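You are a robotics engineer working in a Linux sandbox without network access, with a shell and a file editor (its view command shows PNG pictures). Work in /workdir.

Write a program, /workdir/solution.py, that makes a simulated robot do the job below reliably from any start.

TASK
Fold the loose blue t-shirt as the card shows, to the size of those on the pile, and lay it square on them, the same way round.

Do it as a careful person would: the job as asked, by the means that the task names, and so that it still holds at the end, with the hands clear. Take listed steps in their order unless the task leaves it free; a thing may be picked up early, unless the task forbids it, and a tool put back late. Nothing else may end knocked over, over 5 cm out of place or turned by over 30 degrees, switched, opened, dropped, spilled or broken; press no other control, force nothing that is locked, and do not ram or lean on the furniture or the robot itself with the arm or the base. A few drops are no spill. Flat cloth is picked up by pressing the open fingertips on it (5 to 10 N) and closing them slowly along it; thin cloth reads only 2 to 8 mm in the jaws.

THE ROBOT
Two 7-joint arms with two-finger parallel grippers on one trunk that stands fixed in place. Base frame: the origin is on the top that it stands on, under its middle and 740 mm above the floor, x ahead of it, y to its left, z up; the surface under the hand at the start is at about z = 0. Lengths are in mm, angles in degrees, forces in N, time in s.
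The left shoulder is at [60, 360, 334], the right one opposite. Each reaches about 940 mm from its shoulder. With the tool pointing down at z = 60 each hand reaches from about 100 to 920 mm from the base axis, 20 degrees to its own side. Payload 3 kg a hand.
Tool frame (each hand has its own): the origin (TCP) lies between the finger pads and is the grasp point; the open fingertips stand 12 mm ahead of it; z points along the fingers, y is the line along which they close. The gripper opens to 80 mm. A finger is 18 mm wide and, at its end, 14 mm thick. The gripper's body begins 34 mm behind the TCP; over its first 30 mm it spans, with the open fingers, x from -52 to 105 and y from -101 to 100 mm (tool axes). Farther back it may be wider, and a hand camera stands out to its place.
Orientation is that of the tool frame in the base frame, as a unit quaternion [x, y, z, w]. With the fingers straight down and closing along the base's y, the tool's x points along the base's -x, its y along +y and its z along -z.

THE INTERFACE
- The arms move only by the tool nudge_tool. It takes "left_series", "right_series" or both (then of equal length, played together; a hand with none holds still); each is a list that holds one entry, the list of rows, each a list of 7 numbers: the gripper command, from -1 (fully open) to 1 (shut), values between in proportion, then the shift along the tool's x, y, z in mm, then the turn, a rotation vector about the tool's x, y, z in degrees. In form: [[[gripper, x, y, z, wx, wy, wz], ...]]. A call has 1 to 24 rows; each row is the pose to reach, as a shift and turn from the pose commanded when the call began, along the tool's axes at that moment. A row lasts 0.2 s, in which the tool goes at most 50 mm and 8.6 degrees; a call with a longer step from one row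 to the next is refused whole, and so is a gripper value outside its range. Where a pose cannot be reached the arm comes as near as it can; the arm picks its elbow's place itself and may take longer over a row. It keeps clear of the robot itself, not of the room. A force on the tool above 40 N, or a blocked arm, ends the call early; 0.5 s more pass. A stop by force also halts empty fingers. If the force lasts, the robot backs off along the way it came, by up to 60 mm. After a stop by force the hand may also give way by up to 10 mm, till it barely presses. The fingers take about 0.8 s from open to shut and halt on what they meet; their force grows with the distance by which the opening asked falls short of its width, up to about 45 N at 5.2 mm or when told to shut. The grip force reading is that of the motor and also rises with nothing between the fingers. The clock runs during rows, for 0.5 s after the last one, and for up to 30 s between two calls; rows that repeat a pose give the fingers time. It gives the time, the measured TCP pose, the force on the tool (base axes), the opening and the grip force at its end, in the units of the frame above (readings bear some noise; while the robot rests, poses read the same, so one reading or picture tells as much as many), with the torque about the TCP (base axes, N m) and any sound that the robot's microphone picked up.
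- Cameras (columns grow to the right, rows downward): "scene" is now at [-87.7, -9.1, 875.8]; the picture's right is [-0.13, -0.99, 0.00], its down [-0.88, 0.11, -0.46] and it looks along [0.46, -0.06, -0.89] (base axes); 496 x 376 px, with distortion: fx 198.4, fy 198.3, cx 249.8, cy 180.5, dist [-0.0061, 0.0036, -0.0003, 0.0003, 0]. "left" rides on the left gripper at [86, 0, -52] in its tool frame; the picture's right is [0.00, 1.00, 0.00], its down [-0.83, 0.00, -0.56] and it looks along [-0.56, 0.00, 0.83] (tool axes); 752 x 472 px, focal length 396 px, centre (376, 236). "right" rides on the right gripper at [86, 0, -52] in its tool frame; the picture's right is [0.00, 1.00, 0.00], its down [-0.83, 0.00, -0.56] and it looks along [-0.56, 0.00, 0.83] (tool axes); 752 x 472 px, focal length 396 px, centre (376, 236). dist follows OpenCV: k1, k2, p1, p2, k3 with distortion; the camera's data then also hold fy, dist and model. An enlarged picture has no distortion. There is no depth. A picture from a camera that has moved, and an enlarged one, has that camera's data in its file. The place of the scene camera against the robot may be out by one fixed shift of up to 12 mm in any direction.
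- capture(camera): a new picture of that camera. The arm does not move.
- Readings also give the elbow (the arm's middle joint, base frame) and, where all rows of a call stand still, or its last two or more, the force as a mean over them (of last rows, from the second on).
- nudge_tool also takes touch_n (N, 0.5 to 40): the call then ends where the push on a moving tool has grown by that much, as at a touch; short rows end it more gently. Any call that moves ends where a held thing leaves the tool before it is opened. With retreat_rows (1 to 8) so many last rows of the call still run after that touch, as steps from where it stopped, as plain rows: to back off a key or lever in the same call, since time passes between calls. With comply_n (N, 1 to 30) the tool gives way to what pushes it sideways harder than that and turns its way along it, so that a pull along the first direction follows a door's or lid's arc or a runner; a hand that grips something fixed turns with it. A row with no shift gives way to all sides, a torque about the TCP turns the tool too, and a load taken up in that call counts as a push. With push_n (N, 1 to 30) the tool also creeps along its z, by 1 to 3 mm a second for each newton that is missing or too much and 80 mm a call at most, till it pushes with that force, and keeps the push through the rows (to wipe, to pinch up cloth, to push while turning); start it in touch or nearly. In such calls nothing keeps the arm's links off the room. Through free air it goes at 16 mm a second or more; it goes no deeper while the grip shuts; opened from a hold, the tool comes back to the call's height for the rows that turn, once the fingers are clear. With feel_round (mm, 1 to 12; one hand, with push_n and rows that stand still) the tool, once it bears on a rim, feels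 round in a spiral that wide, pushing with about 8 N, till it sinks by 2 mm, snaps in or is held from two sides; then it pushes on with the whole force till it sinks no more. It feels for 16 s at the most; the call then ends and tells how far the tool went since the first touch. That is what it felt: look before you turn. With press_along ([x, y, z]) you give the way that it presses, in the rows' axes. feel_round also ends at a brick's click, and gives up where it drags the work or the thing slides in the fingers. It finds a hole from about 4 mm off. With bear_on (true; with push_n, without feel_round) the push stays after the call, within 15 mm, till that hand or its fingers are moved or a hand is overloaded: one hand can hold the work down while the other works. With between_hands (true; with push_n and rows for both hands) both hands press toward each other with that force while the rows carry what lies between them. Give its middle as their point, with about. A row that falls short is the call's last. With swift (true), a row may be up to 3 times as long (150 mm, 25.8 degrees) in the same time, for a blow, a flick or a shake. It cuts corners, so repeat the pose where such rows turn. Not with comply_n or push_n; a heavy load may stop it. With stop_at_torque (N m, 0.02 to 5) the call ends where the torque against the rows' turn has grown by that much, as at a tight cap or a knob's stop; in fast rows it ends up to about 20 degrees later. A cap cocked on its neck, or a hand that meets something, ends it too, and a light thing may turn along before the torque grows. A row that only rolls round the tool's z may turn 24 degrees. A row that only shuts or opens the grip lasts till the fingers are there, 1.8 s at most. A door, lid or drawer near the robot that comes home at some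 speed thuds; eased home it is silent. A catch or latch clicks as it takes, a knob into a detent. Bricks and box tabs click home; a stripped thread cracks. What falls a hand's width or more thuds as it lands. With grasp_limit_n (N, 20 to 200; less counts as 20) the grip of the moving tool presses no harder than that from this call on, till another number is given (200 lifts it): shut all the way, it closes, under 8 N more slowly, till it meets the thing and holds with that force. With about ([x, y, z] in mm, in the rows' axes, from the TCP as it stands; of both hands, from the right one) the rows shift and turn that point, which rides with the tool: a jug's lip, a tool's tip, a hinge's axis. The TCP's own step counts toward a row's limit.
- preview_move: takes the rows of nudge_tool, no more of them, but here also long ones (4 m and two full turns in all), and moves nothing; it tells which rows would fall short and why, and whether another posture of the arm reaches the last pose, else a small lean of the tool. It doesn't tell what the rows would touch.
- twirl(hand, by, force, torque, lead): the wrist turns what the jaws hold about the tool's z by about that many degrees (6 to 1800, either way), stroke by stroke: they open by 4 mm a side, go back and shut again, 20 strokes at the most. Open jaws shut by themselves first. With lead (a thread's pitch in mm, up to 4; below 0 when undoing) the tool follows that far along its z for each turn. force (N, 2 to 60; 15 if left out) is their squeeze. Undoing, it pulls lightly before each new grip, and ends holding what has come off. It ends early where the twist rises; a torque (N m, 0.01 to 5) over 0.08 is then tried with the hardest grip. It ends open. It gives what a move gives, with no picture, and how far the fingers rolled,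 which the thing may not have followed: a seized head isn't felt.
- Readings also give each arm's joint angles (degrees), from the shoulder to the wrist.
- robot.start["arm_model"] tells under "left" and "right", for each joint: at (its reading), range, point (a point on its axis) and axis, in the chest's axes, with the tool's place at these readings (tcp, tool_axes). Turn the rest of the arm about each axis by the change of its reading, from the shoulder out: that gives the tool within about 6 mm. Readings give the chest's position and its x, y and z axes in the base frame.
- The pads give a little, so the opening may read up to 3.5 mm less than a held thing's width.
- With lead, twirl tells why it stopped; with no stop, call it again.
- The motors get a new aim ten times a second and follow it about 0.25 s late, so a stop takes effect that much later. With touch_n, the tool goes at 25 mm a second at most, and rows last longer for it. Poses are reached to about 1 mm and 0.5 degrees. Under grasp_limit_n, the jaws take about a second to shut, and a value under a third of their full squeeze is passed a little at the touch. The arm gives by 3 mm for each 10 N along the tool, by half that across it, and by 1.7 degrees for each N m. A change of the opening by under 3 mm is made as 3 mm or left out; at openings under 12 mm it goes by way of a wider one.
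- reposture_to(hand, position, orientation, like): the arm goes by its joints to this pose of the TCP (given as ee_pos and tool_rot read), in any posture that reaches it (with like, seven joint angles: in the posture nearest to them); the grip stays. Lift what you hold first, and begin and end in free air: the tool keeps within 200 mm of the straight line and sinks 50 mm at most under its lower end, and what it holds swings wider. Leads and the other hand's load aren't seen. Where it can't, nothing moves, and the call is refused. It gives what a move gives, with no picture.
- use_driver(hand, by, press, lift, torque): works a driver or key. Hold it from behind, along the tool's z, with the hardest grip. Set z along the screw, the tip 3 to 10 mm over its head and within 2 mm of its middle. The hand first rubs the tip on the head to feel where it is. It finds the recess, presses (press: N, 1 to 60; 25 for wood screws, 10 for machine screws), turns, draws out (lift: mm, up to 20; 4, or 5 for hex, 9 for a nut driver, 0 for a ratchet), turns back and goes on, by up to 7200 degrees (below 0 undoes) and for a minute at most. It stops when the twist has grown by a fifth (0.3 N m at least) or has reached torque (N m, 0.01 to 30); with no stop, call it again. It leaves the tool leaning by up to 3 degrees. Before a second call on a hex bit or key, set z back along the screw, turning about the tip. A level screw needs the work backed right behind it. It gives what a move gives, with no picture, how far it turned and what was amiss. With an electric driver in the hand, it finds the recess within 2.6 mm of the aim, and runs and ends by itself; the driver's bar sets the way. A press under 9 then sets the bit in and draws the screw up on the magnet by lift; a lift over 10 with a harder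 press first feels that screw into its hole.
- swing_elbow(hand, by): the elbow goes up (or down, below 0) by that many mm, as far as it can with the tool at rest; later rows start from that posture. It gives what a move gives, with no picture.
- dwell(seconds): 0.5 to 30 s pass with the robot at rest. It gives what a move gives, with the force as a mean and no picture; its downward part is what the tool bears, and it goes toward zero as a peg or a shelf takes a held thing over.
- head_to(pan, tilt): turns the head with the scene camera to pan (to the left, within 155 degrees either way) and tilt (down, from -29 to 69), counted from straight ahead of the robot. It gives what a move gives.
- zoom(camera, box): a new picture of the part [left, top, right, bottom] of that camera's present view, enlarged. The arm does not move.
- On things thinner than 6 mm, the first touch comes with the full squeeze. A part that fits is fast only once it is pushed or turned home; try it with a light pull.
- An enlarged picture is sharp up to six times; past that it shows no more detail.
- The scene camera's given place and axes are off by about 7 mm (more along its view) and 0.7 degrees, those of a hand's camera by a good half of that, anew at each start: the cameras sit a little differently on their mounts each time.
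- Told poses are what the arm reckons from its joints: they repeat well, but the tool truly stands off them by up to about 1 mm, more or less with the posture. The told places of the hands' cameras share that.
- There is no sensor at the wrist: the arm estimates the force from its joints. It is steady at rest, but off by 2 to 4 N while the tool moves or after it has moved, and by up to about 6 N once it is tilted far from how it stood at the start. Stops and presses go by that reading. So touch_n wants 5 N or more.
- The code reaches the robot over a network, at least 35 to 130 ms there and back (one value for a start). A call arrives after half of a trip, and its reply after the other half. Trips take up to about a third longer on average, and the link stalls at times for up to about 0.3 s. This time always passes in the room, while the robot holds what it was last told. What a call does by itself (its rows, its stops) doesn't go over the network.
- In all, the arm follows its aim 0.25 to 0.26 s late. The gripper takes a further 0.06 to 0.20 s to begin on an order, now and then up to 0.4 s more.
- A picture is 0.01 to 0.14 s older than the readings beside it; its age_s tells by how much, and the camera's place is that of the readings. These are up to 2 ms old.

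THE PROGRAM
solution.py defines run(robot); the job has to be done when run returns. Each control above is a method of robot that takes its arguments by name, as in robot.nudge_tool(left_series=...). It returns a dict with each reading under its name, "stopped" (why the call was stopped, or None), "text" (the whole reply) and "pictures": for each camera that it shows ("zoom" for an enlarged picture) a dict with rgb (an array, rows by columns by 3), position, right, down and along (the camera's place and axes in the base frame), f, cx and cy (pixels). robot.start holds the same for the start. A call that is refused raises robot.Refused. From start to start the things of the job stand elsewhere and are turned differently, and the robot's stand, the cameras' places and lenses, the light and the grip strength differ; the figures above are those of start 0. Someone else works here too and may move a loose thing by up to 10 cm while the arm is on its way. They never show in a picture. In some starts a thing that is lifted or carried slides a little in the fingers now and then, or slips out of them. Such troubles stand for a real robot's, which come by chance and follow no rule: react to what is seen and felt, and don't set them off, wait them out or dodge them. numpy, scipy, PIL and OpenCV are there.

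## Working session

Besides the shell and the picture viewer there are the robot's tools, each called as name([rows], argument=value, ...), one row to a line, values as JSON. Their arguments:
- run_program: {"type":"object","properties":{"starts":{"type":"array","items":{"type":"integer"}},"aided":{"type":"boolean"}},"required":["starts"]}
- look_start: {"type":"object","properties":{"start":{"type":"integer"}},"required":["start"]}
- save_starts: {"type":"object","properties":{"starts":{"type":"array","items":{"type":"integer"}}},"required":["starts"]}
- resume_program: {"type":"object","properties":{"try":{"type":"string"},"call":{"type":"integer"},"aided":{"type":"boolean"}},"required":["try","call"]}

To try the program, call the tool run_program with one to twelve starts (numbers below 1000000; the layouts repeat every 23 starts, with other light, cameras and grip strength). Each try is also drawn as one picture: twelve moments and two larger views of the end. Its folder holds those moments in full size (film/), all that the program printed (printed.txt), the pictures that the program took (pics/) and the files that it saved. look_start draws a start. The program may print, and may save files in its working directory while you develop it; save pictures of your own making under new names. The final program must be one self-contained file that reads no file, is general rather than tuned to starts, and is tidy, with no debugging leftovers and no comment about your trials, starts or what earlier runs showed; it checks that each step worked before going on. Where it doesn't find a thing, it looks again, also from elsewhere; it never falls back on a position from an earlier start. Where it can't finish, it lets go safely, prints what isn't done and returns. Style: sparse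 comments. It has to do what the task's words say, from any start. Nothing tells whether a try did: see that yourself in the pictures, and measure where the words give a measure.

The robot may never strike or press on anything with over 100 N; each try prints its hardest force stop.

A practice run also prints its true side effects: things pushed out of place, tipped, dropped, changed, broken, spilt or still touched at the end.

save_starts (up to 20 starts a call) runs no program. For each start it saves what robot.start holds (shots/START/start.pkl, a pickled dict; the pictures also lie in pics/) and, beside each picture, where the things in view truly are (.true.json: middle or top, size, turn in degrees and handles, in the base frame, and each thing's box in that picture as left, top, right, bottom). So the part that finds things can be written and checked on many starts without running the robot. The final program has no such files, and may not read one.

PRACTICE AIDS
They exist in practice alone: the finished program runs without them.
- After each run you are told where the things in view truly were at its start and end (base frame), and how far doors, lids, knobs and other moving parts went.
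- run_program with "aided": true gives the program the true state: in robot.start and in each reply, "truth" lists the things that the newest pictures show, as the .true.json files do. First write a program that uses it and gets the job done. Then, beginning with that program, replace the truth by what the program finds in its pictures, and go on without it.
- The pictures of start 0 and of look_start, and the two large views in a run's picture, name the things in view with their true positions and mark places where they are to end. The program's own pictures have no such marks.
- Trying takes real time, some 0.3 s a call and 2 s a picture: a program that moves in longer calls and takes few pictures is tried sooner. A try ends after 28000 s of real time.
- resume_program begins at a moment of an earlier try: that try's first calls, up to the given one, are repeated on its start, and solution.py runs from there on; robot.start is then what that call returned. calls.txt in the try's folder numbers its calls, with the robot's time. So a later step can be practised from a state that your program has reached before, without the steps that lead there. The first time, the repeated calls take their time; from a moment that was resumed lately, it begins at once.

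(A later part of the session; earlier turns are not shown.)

View /workdir/tmp/m.png

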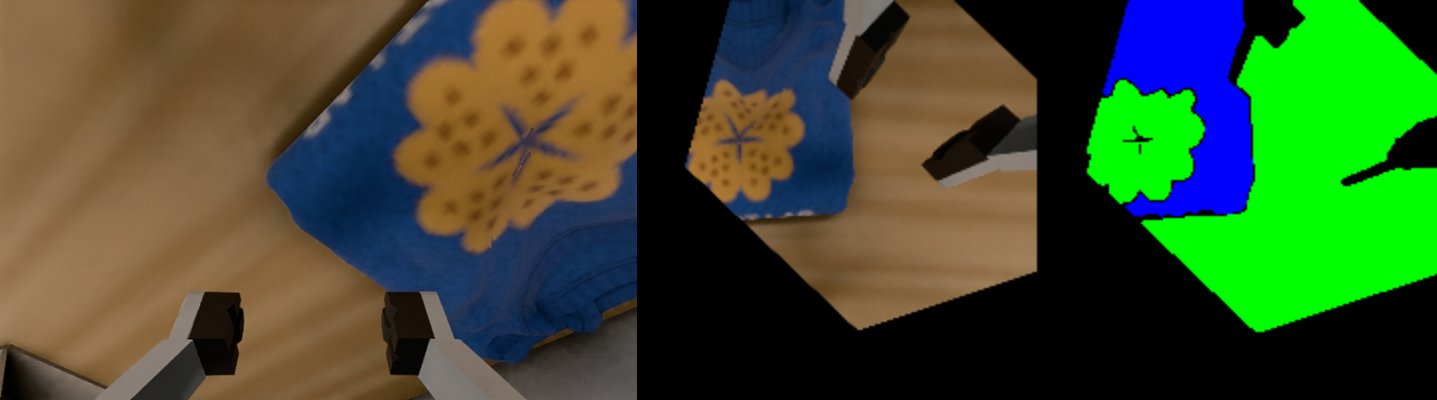

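```bash
cd /workdir; ls; ls dev; wc -l dev/*.py; cat dev/mk.sh
```

```text
__pycache__
dev
pics
runs
shots
solution.py
start0
tmp
big.py
core.py
dbg.py
devlib.py
e1.py
e10.py
e11.py
e12.py
e13.py
e14.py
e15.py
e16.py
e17.py
e18.py
e19.py
e2.py
e20.py
e21.py
e22.py
e23.py
e24.py
e25.py
e26.py
e27.py
e28.py
e29.py
e3.py
e30.py
e4.py
e5.py
e6.py
e7.py
e8.py
e9.py
ends.py
f1.py
f2.py
fit.py
fold.py
job.py
job_old.py
lib0.py
lib1.py
main.py
mk.sh
mock.py
mont.py
off.py
r1.py
room.py
rows.py
scan.py
see.py
spread.py
spread_old.py
stack.py
sum.sh
top.py
tow.py
tr.sh
    16 dev/big.py
   201 dev/core.py
    35 dev/dbg.py
    13 dev/devlib.py
    20 dev/e1.py
    64 dev/e10.py
    58 dev/e11.py
    23 dev/e12.py
    66 dev/e13.py
    52 dev/e14.py
    38 dev/e15.py
    55 dev/e16.py
    10 dev/e17.py
    25 dev/e18.py
    31 dev/e19.py
    23 dev/e2.py
     3 dev/e20.py
     5 dev/e21.py
    24 dev/e22.py
    23 dev/e23.py
    15 dev/e24.py
     6 dev/e25.py
    29 dev/e26.py
    13 dev/e27.py
    20 dev/e28.py
     8 dev/e29.py
    23 dev/e3.py
    16 dev/e30.py
    49 dev/e4.py
    28 dev/e5.py
    25 dev/e6.py
    27 dev/e7.py
    88 dev/e8.py
    47 dev/e9.py
    19 dev/ends.py
    50 dev/f1.py
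    61 dev/f2.py
   121 dev/fit.py
   121 dev/fold.py
   171 dev/job.py
   114 dev/job_old.py
    90 dev/lib0.py
    79 dev/lib1.py
    12 dev/main.py
    56 dev/mock.py
    16 dev/mont.py
     8 dev/off.py
     2 dev/r1.py
    59 dev/room.py
    13 dev/rows.py
    27 dev/scan.py
   103 dev/see.py
   150 dev/spread.py
   148 dev/spread_old.py
    98 dev/stack.py
     9 dev/top.py
    36 dev/tow.py
  2742 total
#!/bin/bash
cd /workdir; cat dev/core.py dev/fit.py dev/room.py dev/see.py dev/tow.py dev/dbg.py dev/job.py dev/spread.py dev/fold.py dev/stack.py dev/top.py dev/devlib.py "$@" > solution.py; python -m py_compile solution.py && echo ok
```

```bash
cd /workdir; cat dev/core.py
```

```text
import itertools

import numpy as np
import cv2
from scipy import ndimage as ndi
from scipy.optimize import least_squares
from scipy.spatial.transform import Rotation as Rot

HANDS = ("left", "right")
SIDE = {"left": 1, "right": -1}
FOOT = {"left": np.array([60.0, 360.0]), "right": np.array([60.0, -360.0])}
OPEN, SHUT = -1.0, 1.0
SWING = 6


def unit(v):
    return np.asarray(v, float) / max(np.linalg.norm(v), 1e-9)


def perp(u):
    return np.array([-u[1], u[0]])


def heading(v):
    return float(np.degrees(np.arctan2(v[1], v[0])))


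def along(deg):
    return np.array([np.cos(np.radians(deg)), np.sin(np.radians(deg))])


def wrap(a, period=360.0):
    return (a + period / 2) % period - period / 2


def at(p, z):
    return np.array([p[0], p[1], z], float)


def dist(a, b):
    return float(np.linalg.norm(np.asarray(a, float) - b))


def jaws(mm):
    return 1 - mm / 40.0


def ori(yaw=0.0, lean=0.0, roll=0.0):
    """Fingers down, closing across the heading yaw; their tips lean toward it and roll to its left."""
    return Rot.from_euler("ZYX", np.stack(np.broadcast_arrays(yaw, 180 - np.asarray(lean), -np.asarray(roll)), -1), degrees=True)


class Trouble(Exception):
    """A step did not work; the job looks again and goes on from what it sees."""


class Arms:
    """Moves the hands. An aim is (x, y, z, yaw, lean, roll, grip); a waypoint is (place, turn, grip), where None keeps a value."""

    def __init__(self, robot):
        self.robot, self.now = robot, robot.start
        self.aim = {h: np.r_[self.measured(h), np.clip(jaws(self.width(h)), -1, 1)] for h in HANDS}
        for h in HANDS:  # DEV
            if self.width(h) < 25 and self.now[h + "_gripper_force"] > 2: self.aim[h][6] = SHUT  # DEV

    def measured(self, h):
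        yaw, pitch, roll = (Rot.from_quat(self.now[h + "_tool_rot"]) * ori().inv()).as_euler("ZYX", degrees=True)
        joints = self.now[h + "_joint angles"]
        wound = SIDE[h] * (joints[6] - joints[0])
        return np.r_[self.now[h + "_ee_pos"], wound + wrap(yaw - wound), -pitch, roll]

    def pos(self, h):
        return self.aim[h][:3].copy()

    def turn(self, h):
        return self.aim[h][3:5].copy()

    def width(self, h):
        return self.now[h + "_grip_width"]

    def holds(self, h):
        return self.aim[h][6] == SHUT and 0.9 < self.width(h) < 40

    def series(self, h, rows):
        back = ori(*self.aim[h][3:6]).inv()
        turns = (back * ori(*rows[:, 3:6].T)).as_rotvec(degrees=True)
        return [np.c_[rows[:, 6], back.apply(rows[:, :3] - self.pos(h)), turns].tolist()]

    def play(self, rows, **options):
        """Runs each hand's rows of aims; True if all were reached."""
        for first in range(0, max(map(len, rows.values())), 24):
            part = {h: r[first:first + 24] for h, r in rows.items()}
            self.now = self.robot.nudge_tool(**{h + "_series": self.series(h, r) for h, r in part.items()}, **options)
            stop = self.now["stopped"]
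            reached = not stop
            self.aim.update({h: r[-1].copy() for h, r in part.items()})
            trace(self, part, options)  # DEV
            for h, aim in self.aim.items():
                pose = self.measured(h)
                if dist(pose[:3], aim[:3]) > 12 or dist(wrap(pose[3:] - aim[3:6]), 0) > 6 or "now the measured one" in (stop or ""):
                    aim[:6], reached = pose, False
                elif stop and h in part:
                    aim[:3] = pose[:3]
            if not reached:
                return False
        return True

    def rows(self, ways, step=48.0):
        """Rows that take the hands through their waypoints together."""
        ways = {h: [way] if isinstance(way, tuple) else way for h, way in ways.items()}
        rows = {h: [self.aim[h]] for h in ways}
        for i in range(max(map(len, ways.values()))):
            goals = {h: rows[h][-1].copy() for h in ways}
            for h, way in ways.items():
                for part, value in zip((slice(0, 3), slice(3, 5), 6), way[min(i, len(way) - 1)]):
                    if value is not None:
                        goals[h][part] = value
                goals[h][5] = 0
            legs = [goals[h] - rows[h][-1] for h in ways]
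            n = int(np.ceil(max(max(dist(d[:3], 0) / step, (dist(d[3:5], 0) + abs(d[5])) / 8.3, 1) for d in legs)))
            for h in ways:
                leg = np.linspace(rows[h][-1], goals[h], n + 1)[1:]
                leg[:, 6] = goals[h][6]
                rows[h] += list(leg)
        return {h: np.array(r[1:]) for h, r in rows.items()}

    def move(self, ways, step=48.0, rest=0, smooth=False, **options):
        """A smooth move is averaged over one swing of the hanging shirt, which leaves that still."""
        rows = {h: np.vstack([r] + [r[-1]] * rest) for h, r in self.rows(ways, step).items()}
        if smooth:
            for h, r in rows.items():
                padded = np.vstack([self.aim[h]] * (SWING - 1) + [r] + [r[-1]] * (SWING - 1))
                rows[h] = np.array([np.r_[padded[i:i + SWING, :6].mean(0), r[-1, 6]] for i in range(len(r) + SWING - 1)])
        return self.play(rows, **options)

    def go(self, ways, **options):
        if not self.move(ways, **options):
            raise Trouble("a move fell short")

    def posture(self, h, p, turn):
        """Joint angles from which the elbow stays upright as the arm swings in to its work."""
        inward = -SIDE[h] * heading(np.asarray(p[:2]) - FOOT[h])
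        twist = np.clip(0.5 * (inward - 30), -20, 10)
        return [float(v) for v in (inward - twist, -15, twist, 130, 0, 65, inward + SIDE[h] * turn[0])]

    def upright(self, hands):
        """Raises an elbow that has sunk toward the other arm."""
        for h in hands:
            if self.now[h + "_joint angles"][2] < -15:
                before = self.now[h + "_joint angles"], self.now[h + "_elbow"]  # DEV
                self.now = self.robot.swing_elbow(hand=h, by=150)
                log("  swing", h, *[np.round(v).astype(int) for v in (*before, self.now[h + "_joint angles"], self.now[h + "_elbow"])], self.measured(h) - self.aim[h][:6])  # DEV

    def reposture(self, h, p, turn):
        like = self.posture(h, p, turn)
        self.now = self.robot.reposture_to(hand=h, position=[float(v) for v in p], orientation=ori(*turn).as_quat().tolist(), like=like)
        open("trace.txt", "a").write(f"{self.now['t']} repost {h} {self.now[h + '_ee_pos']} q{[round(v) for v in self.now[h + '_joint angles']]}\n")  # DEV
        pose = self.measured(h)
        self.aim[h][:6] = np.r_[p, turn, 0] if dist(pose[:3], p) < 5 else pose


# Top views are maps of the table: far side up, the robot's left on the left.
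MAP_X, MAP_Y, CELL, MAP_SHAPE = 800.0, 700.0, 2.0, (470, 820)


def map_xy(rows, cols):
    return np.stack([MAP_X - np.asarray(rows) * CELL, MAP_Y - np.asarray(cols) * CELL], -1)


def map_px(p):
    p = np.asarray(p, float)
    return np.stack([MAP_Y - p[..., 1], MAP_X - p[..., 0]], -1) / CELL


MAP = map_xy(*np.indices(MAP_SHAPE))


def points(mask):
    return map_xy(*np.nonzero(mask))


def project(pic, p):
    d = np.asarray(p, float) - pic["position"]
    depth = np.maximum(d @ pic["along"], 1e-3)
    return np.stack([pic["f"] * (d @ pic["right"]) / depth + pic["cx"] - 0.5,
                     pic.get("fy", pic["f"]) * (d @ pic["down"]) / depth + pic["cy"] - 0.5], -1)


def top_view(pic, z=3.0, image=None):
    uv = project(pic, np.dstack([MAP, np.full(MAP_SHAPE, z)])).astype(np.float32)
    return cv2.remap(np.asarray(pic["rgb"]) if image is None else image, uv, None, cv2.INTER_LINEAR)


def warmth(rgb, dark=12):
    f = cv2.GaussianBlur(rgb.astype(np.float32), (0, 0), 0.7)
    return (f[..., 0] - f[..., 2]) / (f[..., 0] + f[..., 2] + dark)


def largest(mask):
    labels, n = ndi.label(mask)
    return labels == 1 + np.argmax(ndi.sum(mask, labels, range(1, n + 1))) if n else mask
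```

```bash
cd /workdir; cat dev/fit.py dev/room.py dev/see.py dev/tow.py
```

```text
# Half the outline of the flat shirt: (across, down from the collar tips), from the neck to the hem.
HALF = np.array([(0, 21), (32, 16), (58, 0), (85, 17), (162, 48), (239, 88), (266, 112),
                 (207, 203), (175, 198), (173, 472), (0, 472)], float)


def resample(line, step):
    s = np.r_[0, np.cumsum(np.linalg.norm(np.diff(line, axis=0), axis=1))]
    t = np.arange(step / 2, s[-1], step)
    return np.stack([np.interp(t, s, line[:, k]) for k in (0, 1)], 1)


def outline(half):
    """Points round a symmetric outline and their outward normals."""
    p = resample(half, 6.0)
    d = np.gradient(p, axis=0)
    n = np.stack([d[:, 1], -d[:, 0]], 1) / np.linalg.norm(d, axis=1, keepdims=True)
    return np.vstack([p, p * [-1, 1]]), np.vstack([n, n * [-1, 1]])


class Frame:
    """Where a garment lies: the middle of its collar end and the heading from there to the hem."""

    def __init__(self, origin, down):
        self.origin, self.heading = np.array(origin, float), float(down)
        self.down = along(down)
        self.side = perp(self.down)
        self.axes = np.array([self.side, self.down])

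    def table(self, p):
        return self.origin + np.asarray(p, float) @ self.axes

    def own(self, p):
        return (np.asarray(p, float)[..., :2] - self.origin) @ self.axes.T


class Shape:
    """A silhouette in the top view."""

    def __init__(self, mask):
        self.mask = mask
        self.points = points(mask)
        self.area = mask.sum() * CELL ** 2
        self.depth = ndi.gaussian_filter(ndi.distance_transform_edt(mask) - ndi.distance_transform_edt(~mask), 1) * CELL

    def inside(self, p):
        """How far within the edge points lie; below zero outside."""
        return ndi.map_coordinates(self.depth, np.moveaxis(map_px(np.atleast_2d(p))[..., ::-1], -1, 0), order=1, mode="nearest")

    def agreement(self, frame, model, slack=7.0):
        p, n = frame.table(model[0]), model[1] @ frame.axes
        facing = (self.inside(p - 4 * n) - self.inside(p + 4 * n)) / 8
        return np.exp(-(self.inside(p) / slack) ** 2 / 2) * np.clip((facing - 0.5) / 0.35, 0, 1)

    def refine(self, frame, model, slacks=(14, 9, 6)):
        x = np.r_[frame.origin, frame.heading]
        for slack in slacks:
            w = np.sqrt(self.agreement(Frame(x[:2], x[2]), model, slack))
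            x = least_squares(lambda v: np.r_[w * self.inside(Frame(v[:2], v[2]).table(model[0])), 0.05 * (v - x)],
                              x, x_scale=[1, 1, 0.3], max_nfev=8).x
        return Frame(x[:2], x[2])

    def fits(self, model, headings=range(0, 360, 5), count=6):
        """The best places for a model outline, of which only a part may show."""
        shrink, reach = 3, 64
        field = cv2.resize(self.mask.astype(np.float32), None, fx=1 / shrink, fy=1 / shrink, interpolation=cv2.INTER_AREA)
        middle = model[0].mean(0)
        found = []
        for down in headings:
            axes = Frame((0, 0), down).axes
            kernel = np.zeros((2 * reach + 1,) * 2, np.float32)
            for gap in (-12, -6, 6, 12):
                q = np.round(reach - (model[0] - middle + gap * model[1]) @ axes / (CELL * shrink)).astype(int)
                np.add.at(kernel, (q[:, 0], q[:, 1]), -np.sign(gap))
            score = cv2.filter2D(field, -1, kernel, borderType=cv2.BORDER_CONSTANT)
            r, c = np.unravel_index(score.argmax(), score.shape)
            found.append((score.max(), Frame(map_xy(r * shrink + 1, c * shrink + 1) - middle @ axes, down)))
        peaks = [f for i, f in enumerate(found) if f[0] >= max(found[i - 1][0], found[(i + 1) % len(found)][0])]
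        frames = [self.refine(f, model) for _, f in sorted(peaks, key=lambda f: -f[0])[:count]]
        return sorted(frames, key=lambda f: -self.agreement(f, model).sum())

    def shift(self, cloth, table, p, reach=60, size=75):
        """How far the silhouette has to be moved to agree with a closer look round p."""
        c, r = np.round(map_px(p)).astype(int)
        pad = reach + size
        seen = np.pad(cloth.astype(np.float32) - table, pad)[r + reach:r + pad + size + 1, c + reach:c + pad + size + 1]
        known = np.pad(np.tanh(self.depth / 4).astype(np.float32), pad, constant_values=-1)[r:r + 2 * pad + 1, c:c + 2 * pad + 1]
        moves = (np.moveaxis(np.indices((2 * reach + 1,) * 2), 0, -1) - reach) * CELL
        score = cv2.matchTemplate(known, seen, cv2.TM_CCORR) - 4 * np.linalg.norm(moves, axis=-1)
        return moves[np.unravel_index(score.argmax(), score.shape)]

    def edge(self, p, out, within=35.0):
        """Where a line through p leaves the silhouette, or None."""
        line = p + np.arange(-within, within)[:, None] * unit(out)
        d = self.inside(line)
        leaves = np.nonzero((d[:-1] > 0) & (d[1:] <= 0))[0]
        return line[leaves[np.argmin(np.abs(leaves - within))]] + unit(out) / 2 if len(leaves) else None

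    def tip(self, p, out, within=45.0):
        """The farthest point in a direction, near p, or None."""
        near = self.points[np.linalg.norm(self.points - p, axis=1) < within]
        if not len(near):
            return None
        k = near @ unit(out)
        return near[k > k.max() - 2.5].mean(0) + unit(out) * 2

    def corners(self):
        """The outer corners: each one's place, the way out of it and how sharp it is."""
        found = []
        for p in cv2.approxPolyDP(cv2.convexHull(self.points.astype(np.float32)), 10, True)[:, 0].astype(float):
            near = self.points[np.linalg.norm(self.points - p, axis=1) < 45]
            found.append((p, unit(p - near.mean(0)), 1 - len(near) * CELL ** 2 / (np.pi * 45 ** 2 / 2)))
        return found


SHIRT = outline(HALF)
AREA = 2 * cv2.contourArea(HALF.astype(np.float32))
TOP = tuple(a[(SHIRT[0][:, 1] < 70)] for a in SHIRT)
BODY = tuple(a[(SHIRT[0][:, 1] > 260)] for a in SHIRT)
AHEAD = range(-30, 31, 5)


# Balls (x, y, z, radius in tool axes) that cover a hand, its camera and its wrist.
BALLS = np.array([(0, 72, -62, 32), (0, -72, -62, 32), (0, 26, -70, 38), (0, -26, -70, 38), (80, 0, -60, 28),
                  (-30, 0, -56, 24), (0, 0, -135, 50), (0, 0, -205, 58), (0, 0, -275, 58)], float)
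RADII = np.r_[BALLS[:, 3], 64]
LEANS = range(-36, 37, 6)


def skeleton(h, p, q):
    """The balls' middles for one or many turns of the hand; the last is the middle of the wrist."""
    m = q.as_matrix().reshape(-1, 3, 3)
    balls = np.asarray(p, float) + BALLS[:, :3] @ m.transpose(0, 2, 1)
    z = m[:, :, 2]
    joint = p - 210 * z
    back = at(FOOT[h], 650) - joint
    back -= z * (back * z).sum(1, keepdims=True)
    wrist = joint + 88 * back / np.linalg.norm(back, axis=1, keepdims=True)
    return np.concatenate([balls, wrist[:, None]], 1)


def apart(aims):
    a, b = (skeleton(h, aims[h][:3], ori(*aims[h][3:5]))[0] for h in HANDS)
    return float((np.linalg.norm(a[:, None] - b, axis=2) - RADII[:, None] - RADII).min())


class Room:
    """The wall behind the table, with sockets on its left, and the near left corner of the tent card in front of it."""

    def __init__(self, wall, card):
        self.wall, self.card = wall, card
        self.right = max(-240.0, card.origin[1] + 130, card.table([0, 200])[1] + 130)
        self.middle = max(0.0, self.right + 165)
        self.free = (MAP[..., 0] < wall + 10) & (MAP[..., 0] > 20) & (MAP[..., 1] > -380) & (self.card_gap(MAP, 0) > 0)

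    def card_gap(self, p, z):
        side, depth = np.moveaxis(self.card.own(p), -1, 0)
        front = 0.33 * z - 0.94 * depth
        return np.maximum(np.hypot(np.maximum(side, 0), np.maximum(front, 0)) + np.minimum(np.maximum(side, front), 0), z - 270)

    def margin(self, h, p, q):
        """The least of a hand's clearance and of what is left of the arm's reach."""
        s = skeleton(h, p, q)
        x, y, z = np.moveaxis(s, -1, 0)
        gaps = [self.wall + np.where(z - RADII > 110, 15, -16 * (y > 230)) - x,
                self.card_gap(s, z),
                np.hypot(x - np.clip(x, 0, np.where(z - RADII < 130, 40, 0)), y) - 38, z + 12]
        gaps += [np.maximum(np.hypot(x - fx, y - fy) - np.where(z - RADII < 60, 105, 85), z - 420) for fx, fy in FOOT.values()]
        reach = np.linalg.norm(s[:, -1] - at(FOOT[h], 334), axis=1)
        return np.minimum.reduce([(np.minimum.reduce(gaps) - RADII).min(1), 0.4 * (reach - 235), 700 - reach])

    def turn(self, h, spots, yaws, leans=LEANS):
        """The plainest turn (yaw, lean) that suits all spots, and its margin; yaws maps each to a cost."""
        out = heading(np.asarray(spots[0])[:2] - FOOT[h])
        yaw, tilt, cost = np.array([(yaw, tilt, cost) for yaw, cost in yaws.items() for tilt in leans], float).T
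        wound = SIDE[h] * (yaw - out)
        margin = np.min([self.margin(h, p, ori(yaw, tilt)) for p in spots] + [2 * (105 - wound), 2 * (wound + 170)], 0)
        best = np.argmin(cost + abs(tilt) + 0.08 * abs(wound) + 4 * np.maximum(16 - margin, 0) + 30 * np.maximum(-margin, 0))
        return (yaw[best], tilt[best]), float(margin[best])


SIZE = np.array([214.0, 244.0])
FOLDED = outline(np.array([(0, -116), (50, -114), (95, -106), (103, -40), (105, 70), (104, 111), (0, 112)], float))


def blue(rgb):
    sure = ndi.binary_opening(warmth(rgb, 100) < -0.21)
    return ndi.binary_opening((warmth(rgb) < -0.25) & ndi.binary_dilation(sure, iterations=2))


# Where the open fingers show to a hand camera that sits as told: columns from the middle, and top row.
PADS = np.array([(152.0, 359.0)] * 2)


def find_pads(pic):
    light = cv2.GaussianBlur(np.asarray(pic["rgb"]).max(2).astype(np.float32), (0, 0), 1.2)[320:440]
    found = []
    for half in (light[:, 110:280], light[:, 641:471:-1]):
        pad, behind = np.percentile(half, [8, 70])
        dark = largest(ndi.binary_opening(half < 0.65 * pad + 0.35 * behind, np.ones((9, 9))))
        inner = np.nonzero(dark.any(0))[0].max(initial=0)
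        if inner < 45:
            return PADS
        found.append((265.5 - inner, 320 + np.median(dark[:, inner - 40:inner - 18].argmax(0))))
    return np.array(found)


def remounted(pic, pads, depth=100.0):
    """The picture with its camera put where the view of the fingers shows it to be."""
    seen = depth * PADS[:, 0].sum() / pads[:, 0].sum()
    right = (pads[0, 0] - pads[1, 0]) / 2 * seen / pic["f"]
    down = ((PADS[0, 1] - pic["cy"]) * depth - (pads[:, 1].mean() - pic["cy"]) * seen) / pic["f"]
    axes = np.array([pic["right"], pic["down"], pic["along"]])
    return dict(pic, position=pic["position"] + np.array([right, down, depth - seen]) @ axes)


def wood(top):
    """The bare table in a top view."""
    warm = warmth(top)
    return warm > 0.55 * np.median(warm[warm > 0.1]) if (warm > 0.1).any() else warm > 0.1


def find_wall(pic):
    bare = ndi.binary_opening(wood(top_view(pic, 0)), iterations=3)[:, (MAP[0, :, 1] > -150) & (MAP[0, :, 1] < 330)]
    rows = np.nonzero(bare.mean(1) > 0.3)[0]
    return float(MAP[rows[0], 0, 0]) if len(rows) else None


def find_card(pic, wall):
    """The card's near left corner, facing along its depth; None if there is none."""
    top = top_view(pic, 0)
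    light, bare = top.astype(float).mean(2), wood(top)
    paper = ~bare & ~blue(top) & (light > 0.5 * np.median(light[bare])) & (MAP[..., 0] > 200) & (MAP[..., 0] < wall - 20)
    paper = largest(ndi.binary_opening(ndi.binary_fill_holes(ndi.binary_closing(paper, iterations=2)), iterations=4))
    if paper.sum() * CELL ** 2 < 8000:
        return None
    hull = cv2.approxPolyDP(cv2.convexHull(points(paper).astype(np.float32)), 7, True)[:, 0]
    a, b = max(zip(hull, np.roll(hull, -1, 0)), key=lambda e: 2 * (e[0][1] - e[1][1]) - dist(*e))
    front = Frame(a, heading(perp(b - a)))
    own = front.own(points(paper))
    return Frame(front.table([own[own[:, 1] < 25, 0].max(), 0]), front.heading)


def relief(pics, xy, heights):
    """The height at each place of a grid, from pictures taken side by side."""
    def grain(pic):
        light = np.log(np.asarray(pic["rgb"], np.float32).sum(2) + 20)
        return cv2.GaussianBlur(light, (0, 0), 0.8) - cv2.GaussianBlur(light, (0, 0), 5)

    grains, score = [grain(p) for p in pics], []
    for z in heights:
        grid = np.dstack([xy, np.full(xy.shape[:2], z)])
        seen = np.array([cv2.remap(g, project(p, grid).astype(np.float32), None, cv2.INTER_LINEAR) for p, g in zip(pics, grains)])
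        common, total = (cv2.GaussianBlur(v, (0, 0), 2.5) for v in (seen.mean(0) ** 2, (seen ** 2).mean(0)))
        score.append(common / (total + 1e-6))
    return ndi.median_filter(heights[np.argmax(score, 0)], 5)


def grid(frame, half):
    g = np.arange(-half, half + 1, CELL)
    return frame.table(np.stack(np.meshgrid(g, g), -1))


def pile_mask(top):
    return largest(ndi.binary_fill_holes(ndi.binary_closing(blue(top) & (MAP[..., 1] < -390), iterations=6)))


def box_frame(shape, toward):
    """The middle of a squarish silhouette, and the way of its sides nearest to a heading."""
    middle, _, angle = cv2.minAreaRect(shape.points.astype(np.float32))
    return Frame(middle, toward + wrap(angle - toward, 90))


def find_pile(pics):
    """The middle of the top shirt, facing toward its collar, and its height."""
    middle = points(pile_mask(top_view(pics[0], 40))).mean(0)
    height = float(np.median(relief(pics, grid(Frame(middle, 0), 70), np.arange(0, 130, 1.0))))
    top = top_view(pics[0], height - 8)
    shape = Shape(pile_mask(top))
    motif = points(ndi.binary_erosion(shape.mask, iterations=6) & wood(top))
    frame = box_frame(shape, heading(shape.points.mean(0) - motif.mean(0)) if len(motif) > 100 else 0)
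    return shape.refine(frame, FOLDED), height + 6


# A shirt towed by a corner of its fold follows like a trailer whose axle lies HITCH behind the fingers.
HITCH, SKEW, KNOTS, STEPS = 115.0, 8.0, 6, 24
RIM = np.array([(a, b) for a in (-1, -0.5, 0, 0.5, 1) for b in (-1, -0.5, 0, 0.5, 1) if max(abs(a), abs(b)) == 1]) * (100, 116)
CORNERS = RIM[np.abs(RIM).min(1) >= 100]


def misplaced(frame, goal):
    return float(np.abs(goal.own(frame.table(CORNERS)) - CORNERS).max())


def trail(frame, grip, bends, length):
    """The ways of the fingers and of the shirt's rim, the headings of the pull, and where the shirt ends."""
    bends = np.interp(np.linspace(0, 1, STEPS), np.linspace(0, 1, len(bends)), bends)
    pull = heading(grip - frame.origin) - SKEW + np.r_[0, np.cumsum(np.degrees(bends * length / STEPS / HITCH))]
    steps = along((pull[1:] + pull[:-1]) / 2).T * length / STEPS
    ahead = along(pull).T
    hand = grip + np.vstack([(0, 0), np.cumsum(steps, 0)]) + HITCH * (ahead - ahead[0])
    middle, turn = hand - dist(grip, frame.origin) * along(pull + SKEW).T, frame.heading + pull - pull[0]
    rim = middle[:, None] + RIM[:, :1] * along(turn + 90).T[:, None] + RIM[:, 1:] * along(turn).T[:, None]
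    return hand, rim, pull, Frame(middle[-1], turn[-1])


def tow_plan(start, grip, goal, room):
    """A smooth tow that keeps off the card and the arm's foot as well as it can."""
    def cost(x):
        hand, rim, _, end = trail(start, grip, x[1:], 100 * x[0])
        brush = np.r_[np.linalg.norm(rim - FOOT["right"], axis=2).min(1) - 85, room.card_gap(rim, 0).min(1)]
        knock = np.r_[np.linalg.norm(hand - FOOT["right"], axis=1) - 185, room.card_gap(hand, 0) - 95]
        return np.r_[0.08 * np.minimum(brush, 0), 0.2 * np.minimum(knock, 0), 2 * x[1:], 3 * np.diff(x[1:]), 0.5 * x[0],
                     0.25 * (end.table(CORNERS) - goal.table(CORNERS)).ravel(), hand[-1] - goal.table(start.own(grip))]

    guess = np.r_[max(dist(start.origin, goal.origin), 10) / 100, np.zeros(KNOTS)]
    x = least_squares(cost, guess, bounds=(np.r_[0, [-1.0] * KNOTS], np.r_[15, [1.0] * KNOTS]), max_nfev=40, ftol=1e-4).x
    return trail(start, grip, x[1:], 100 * x[0])
```

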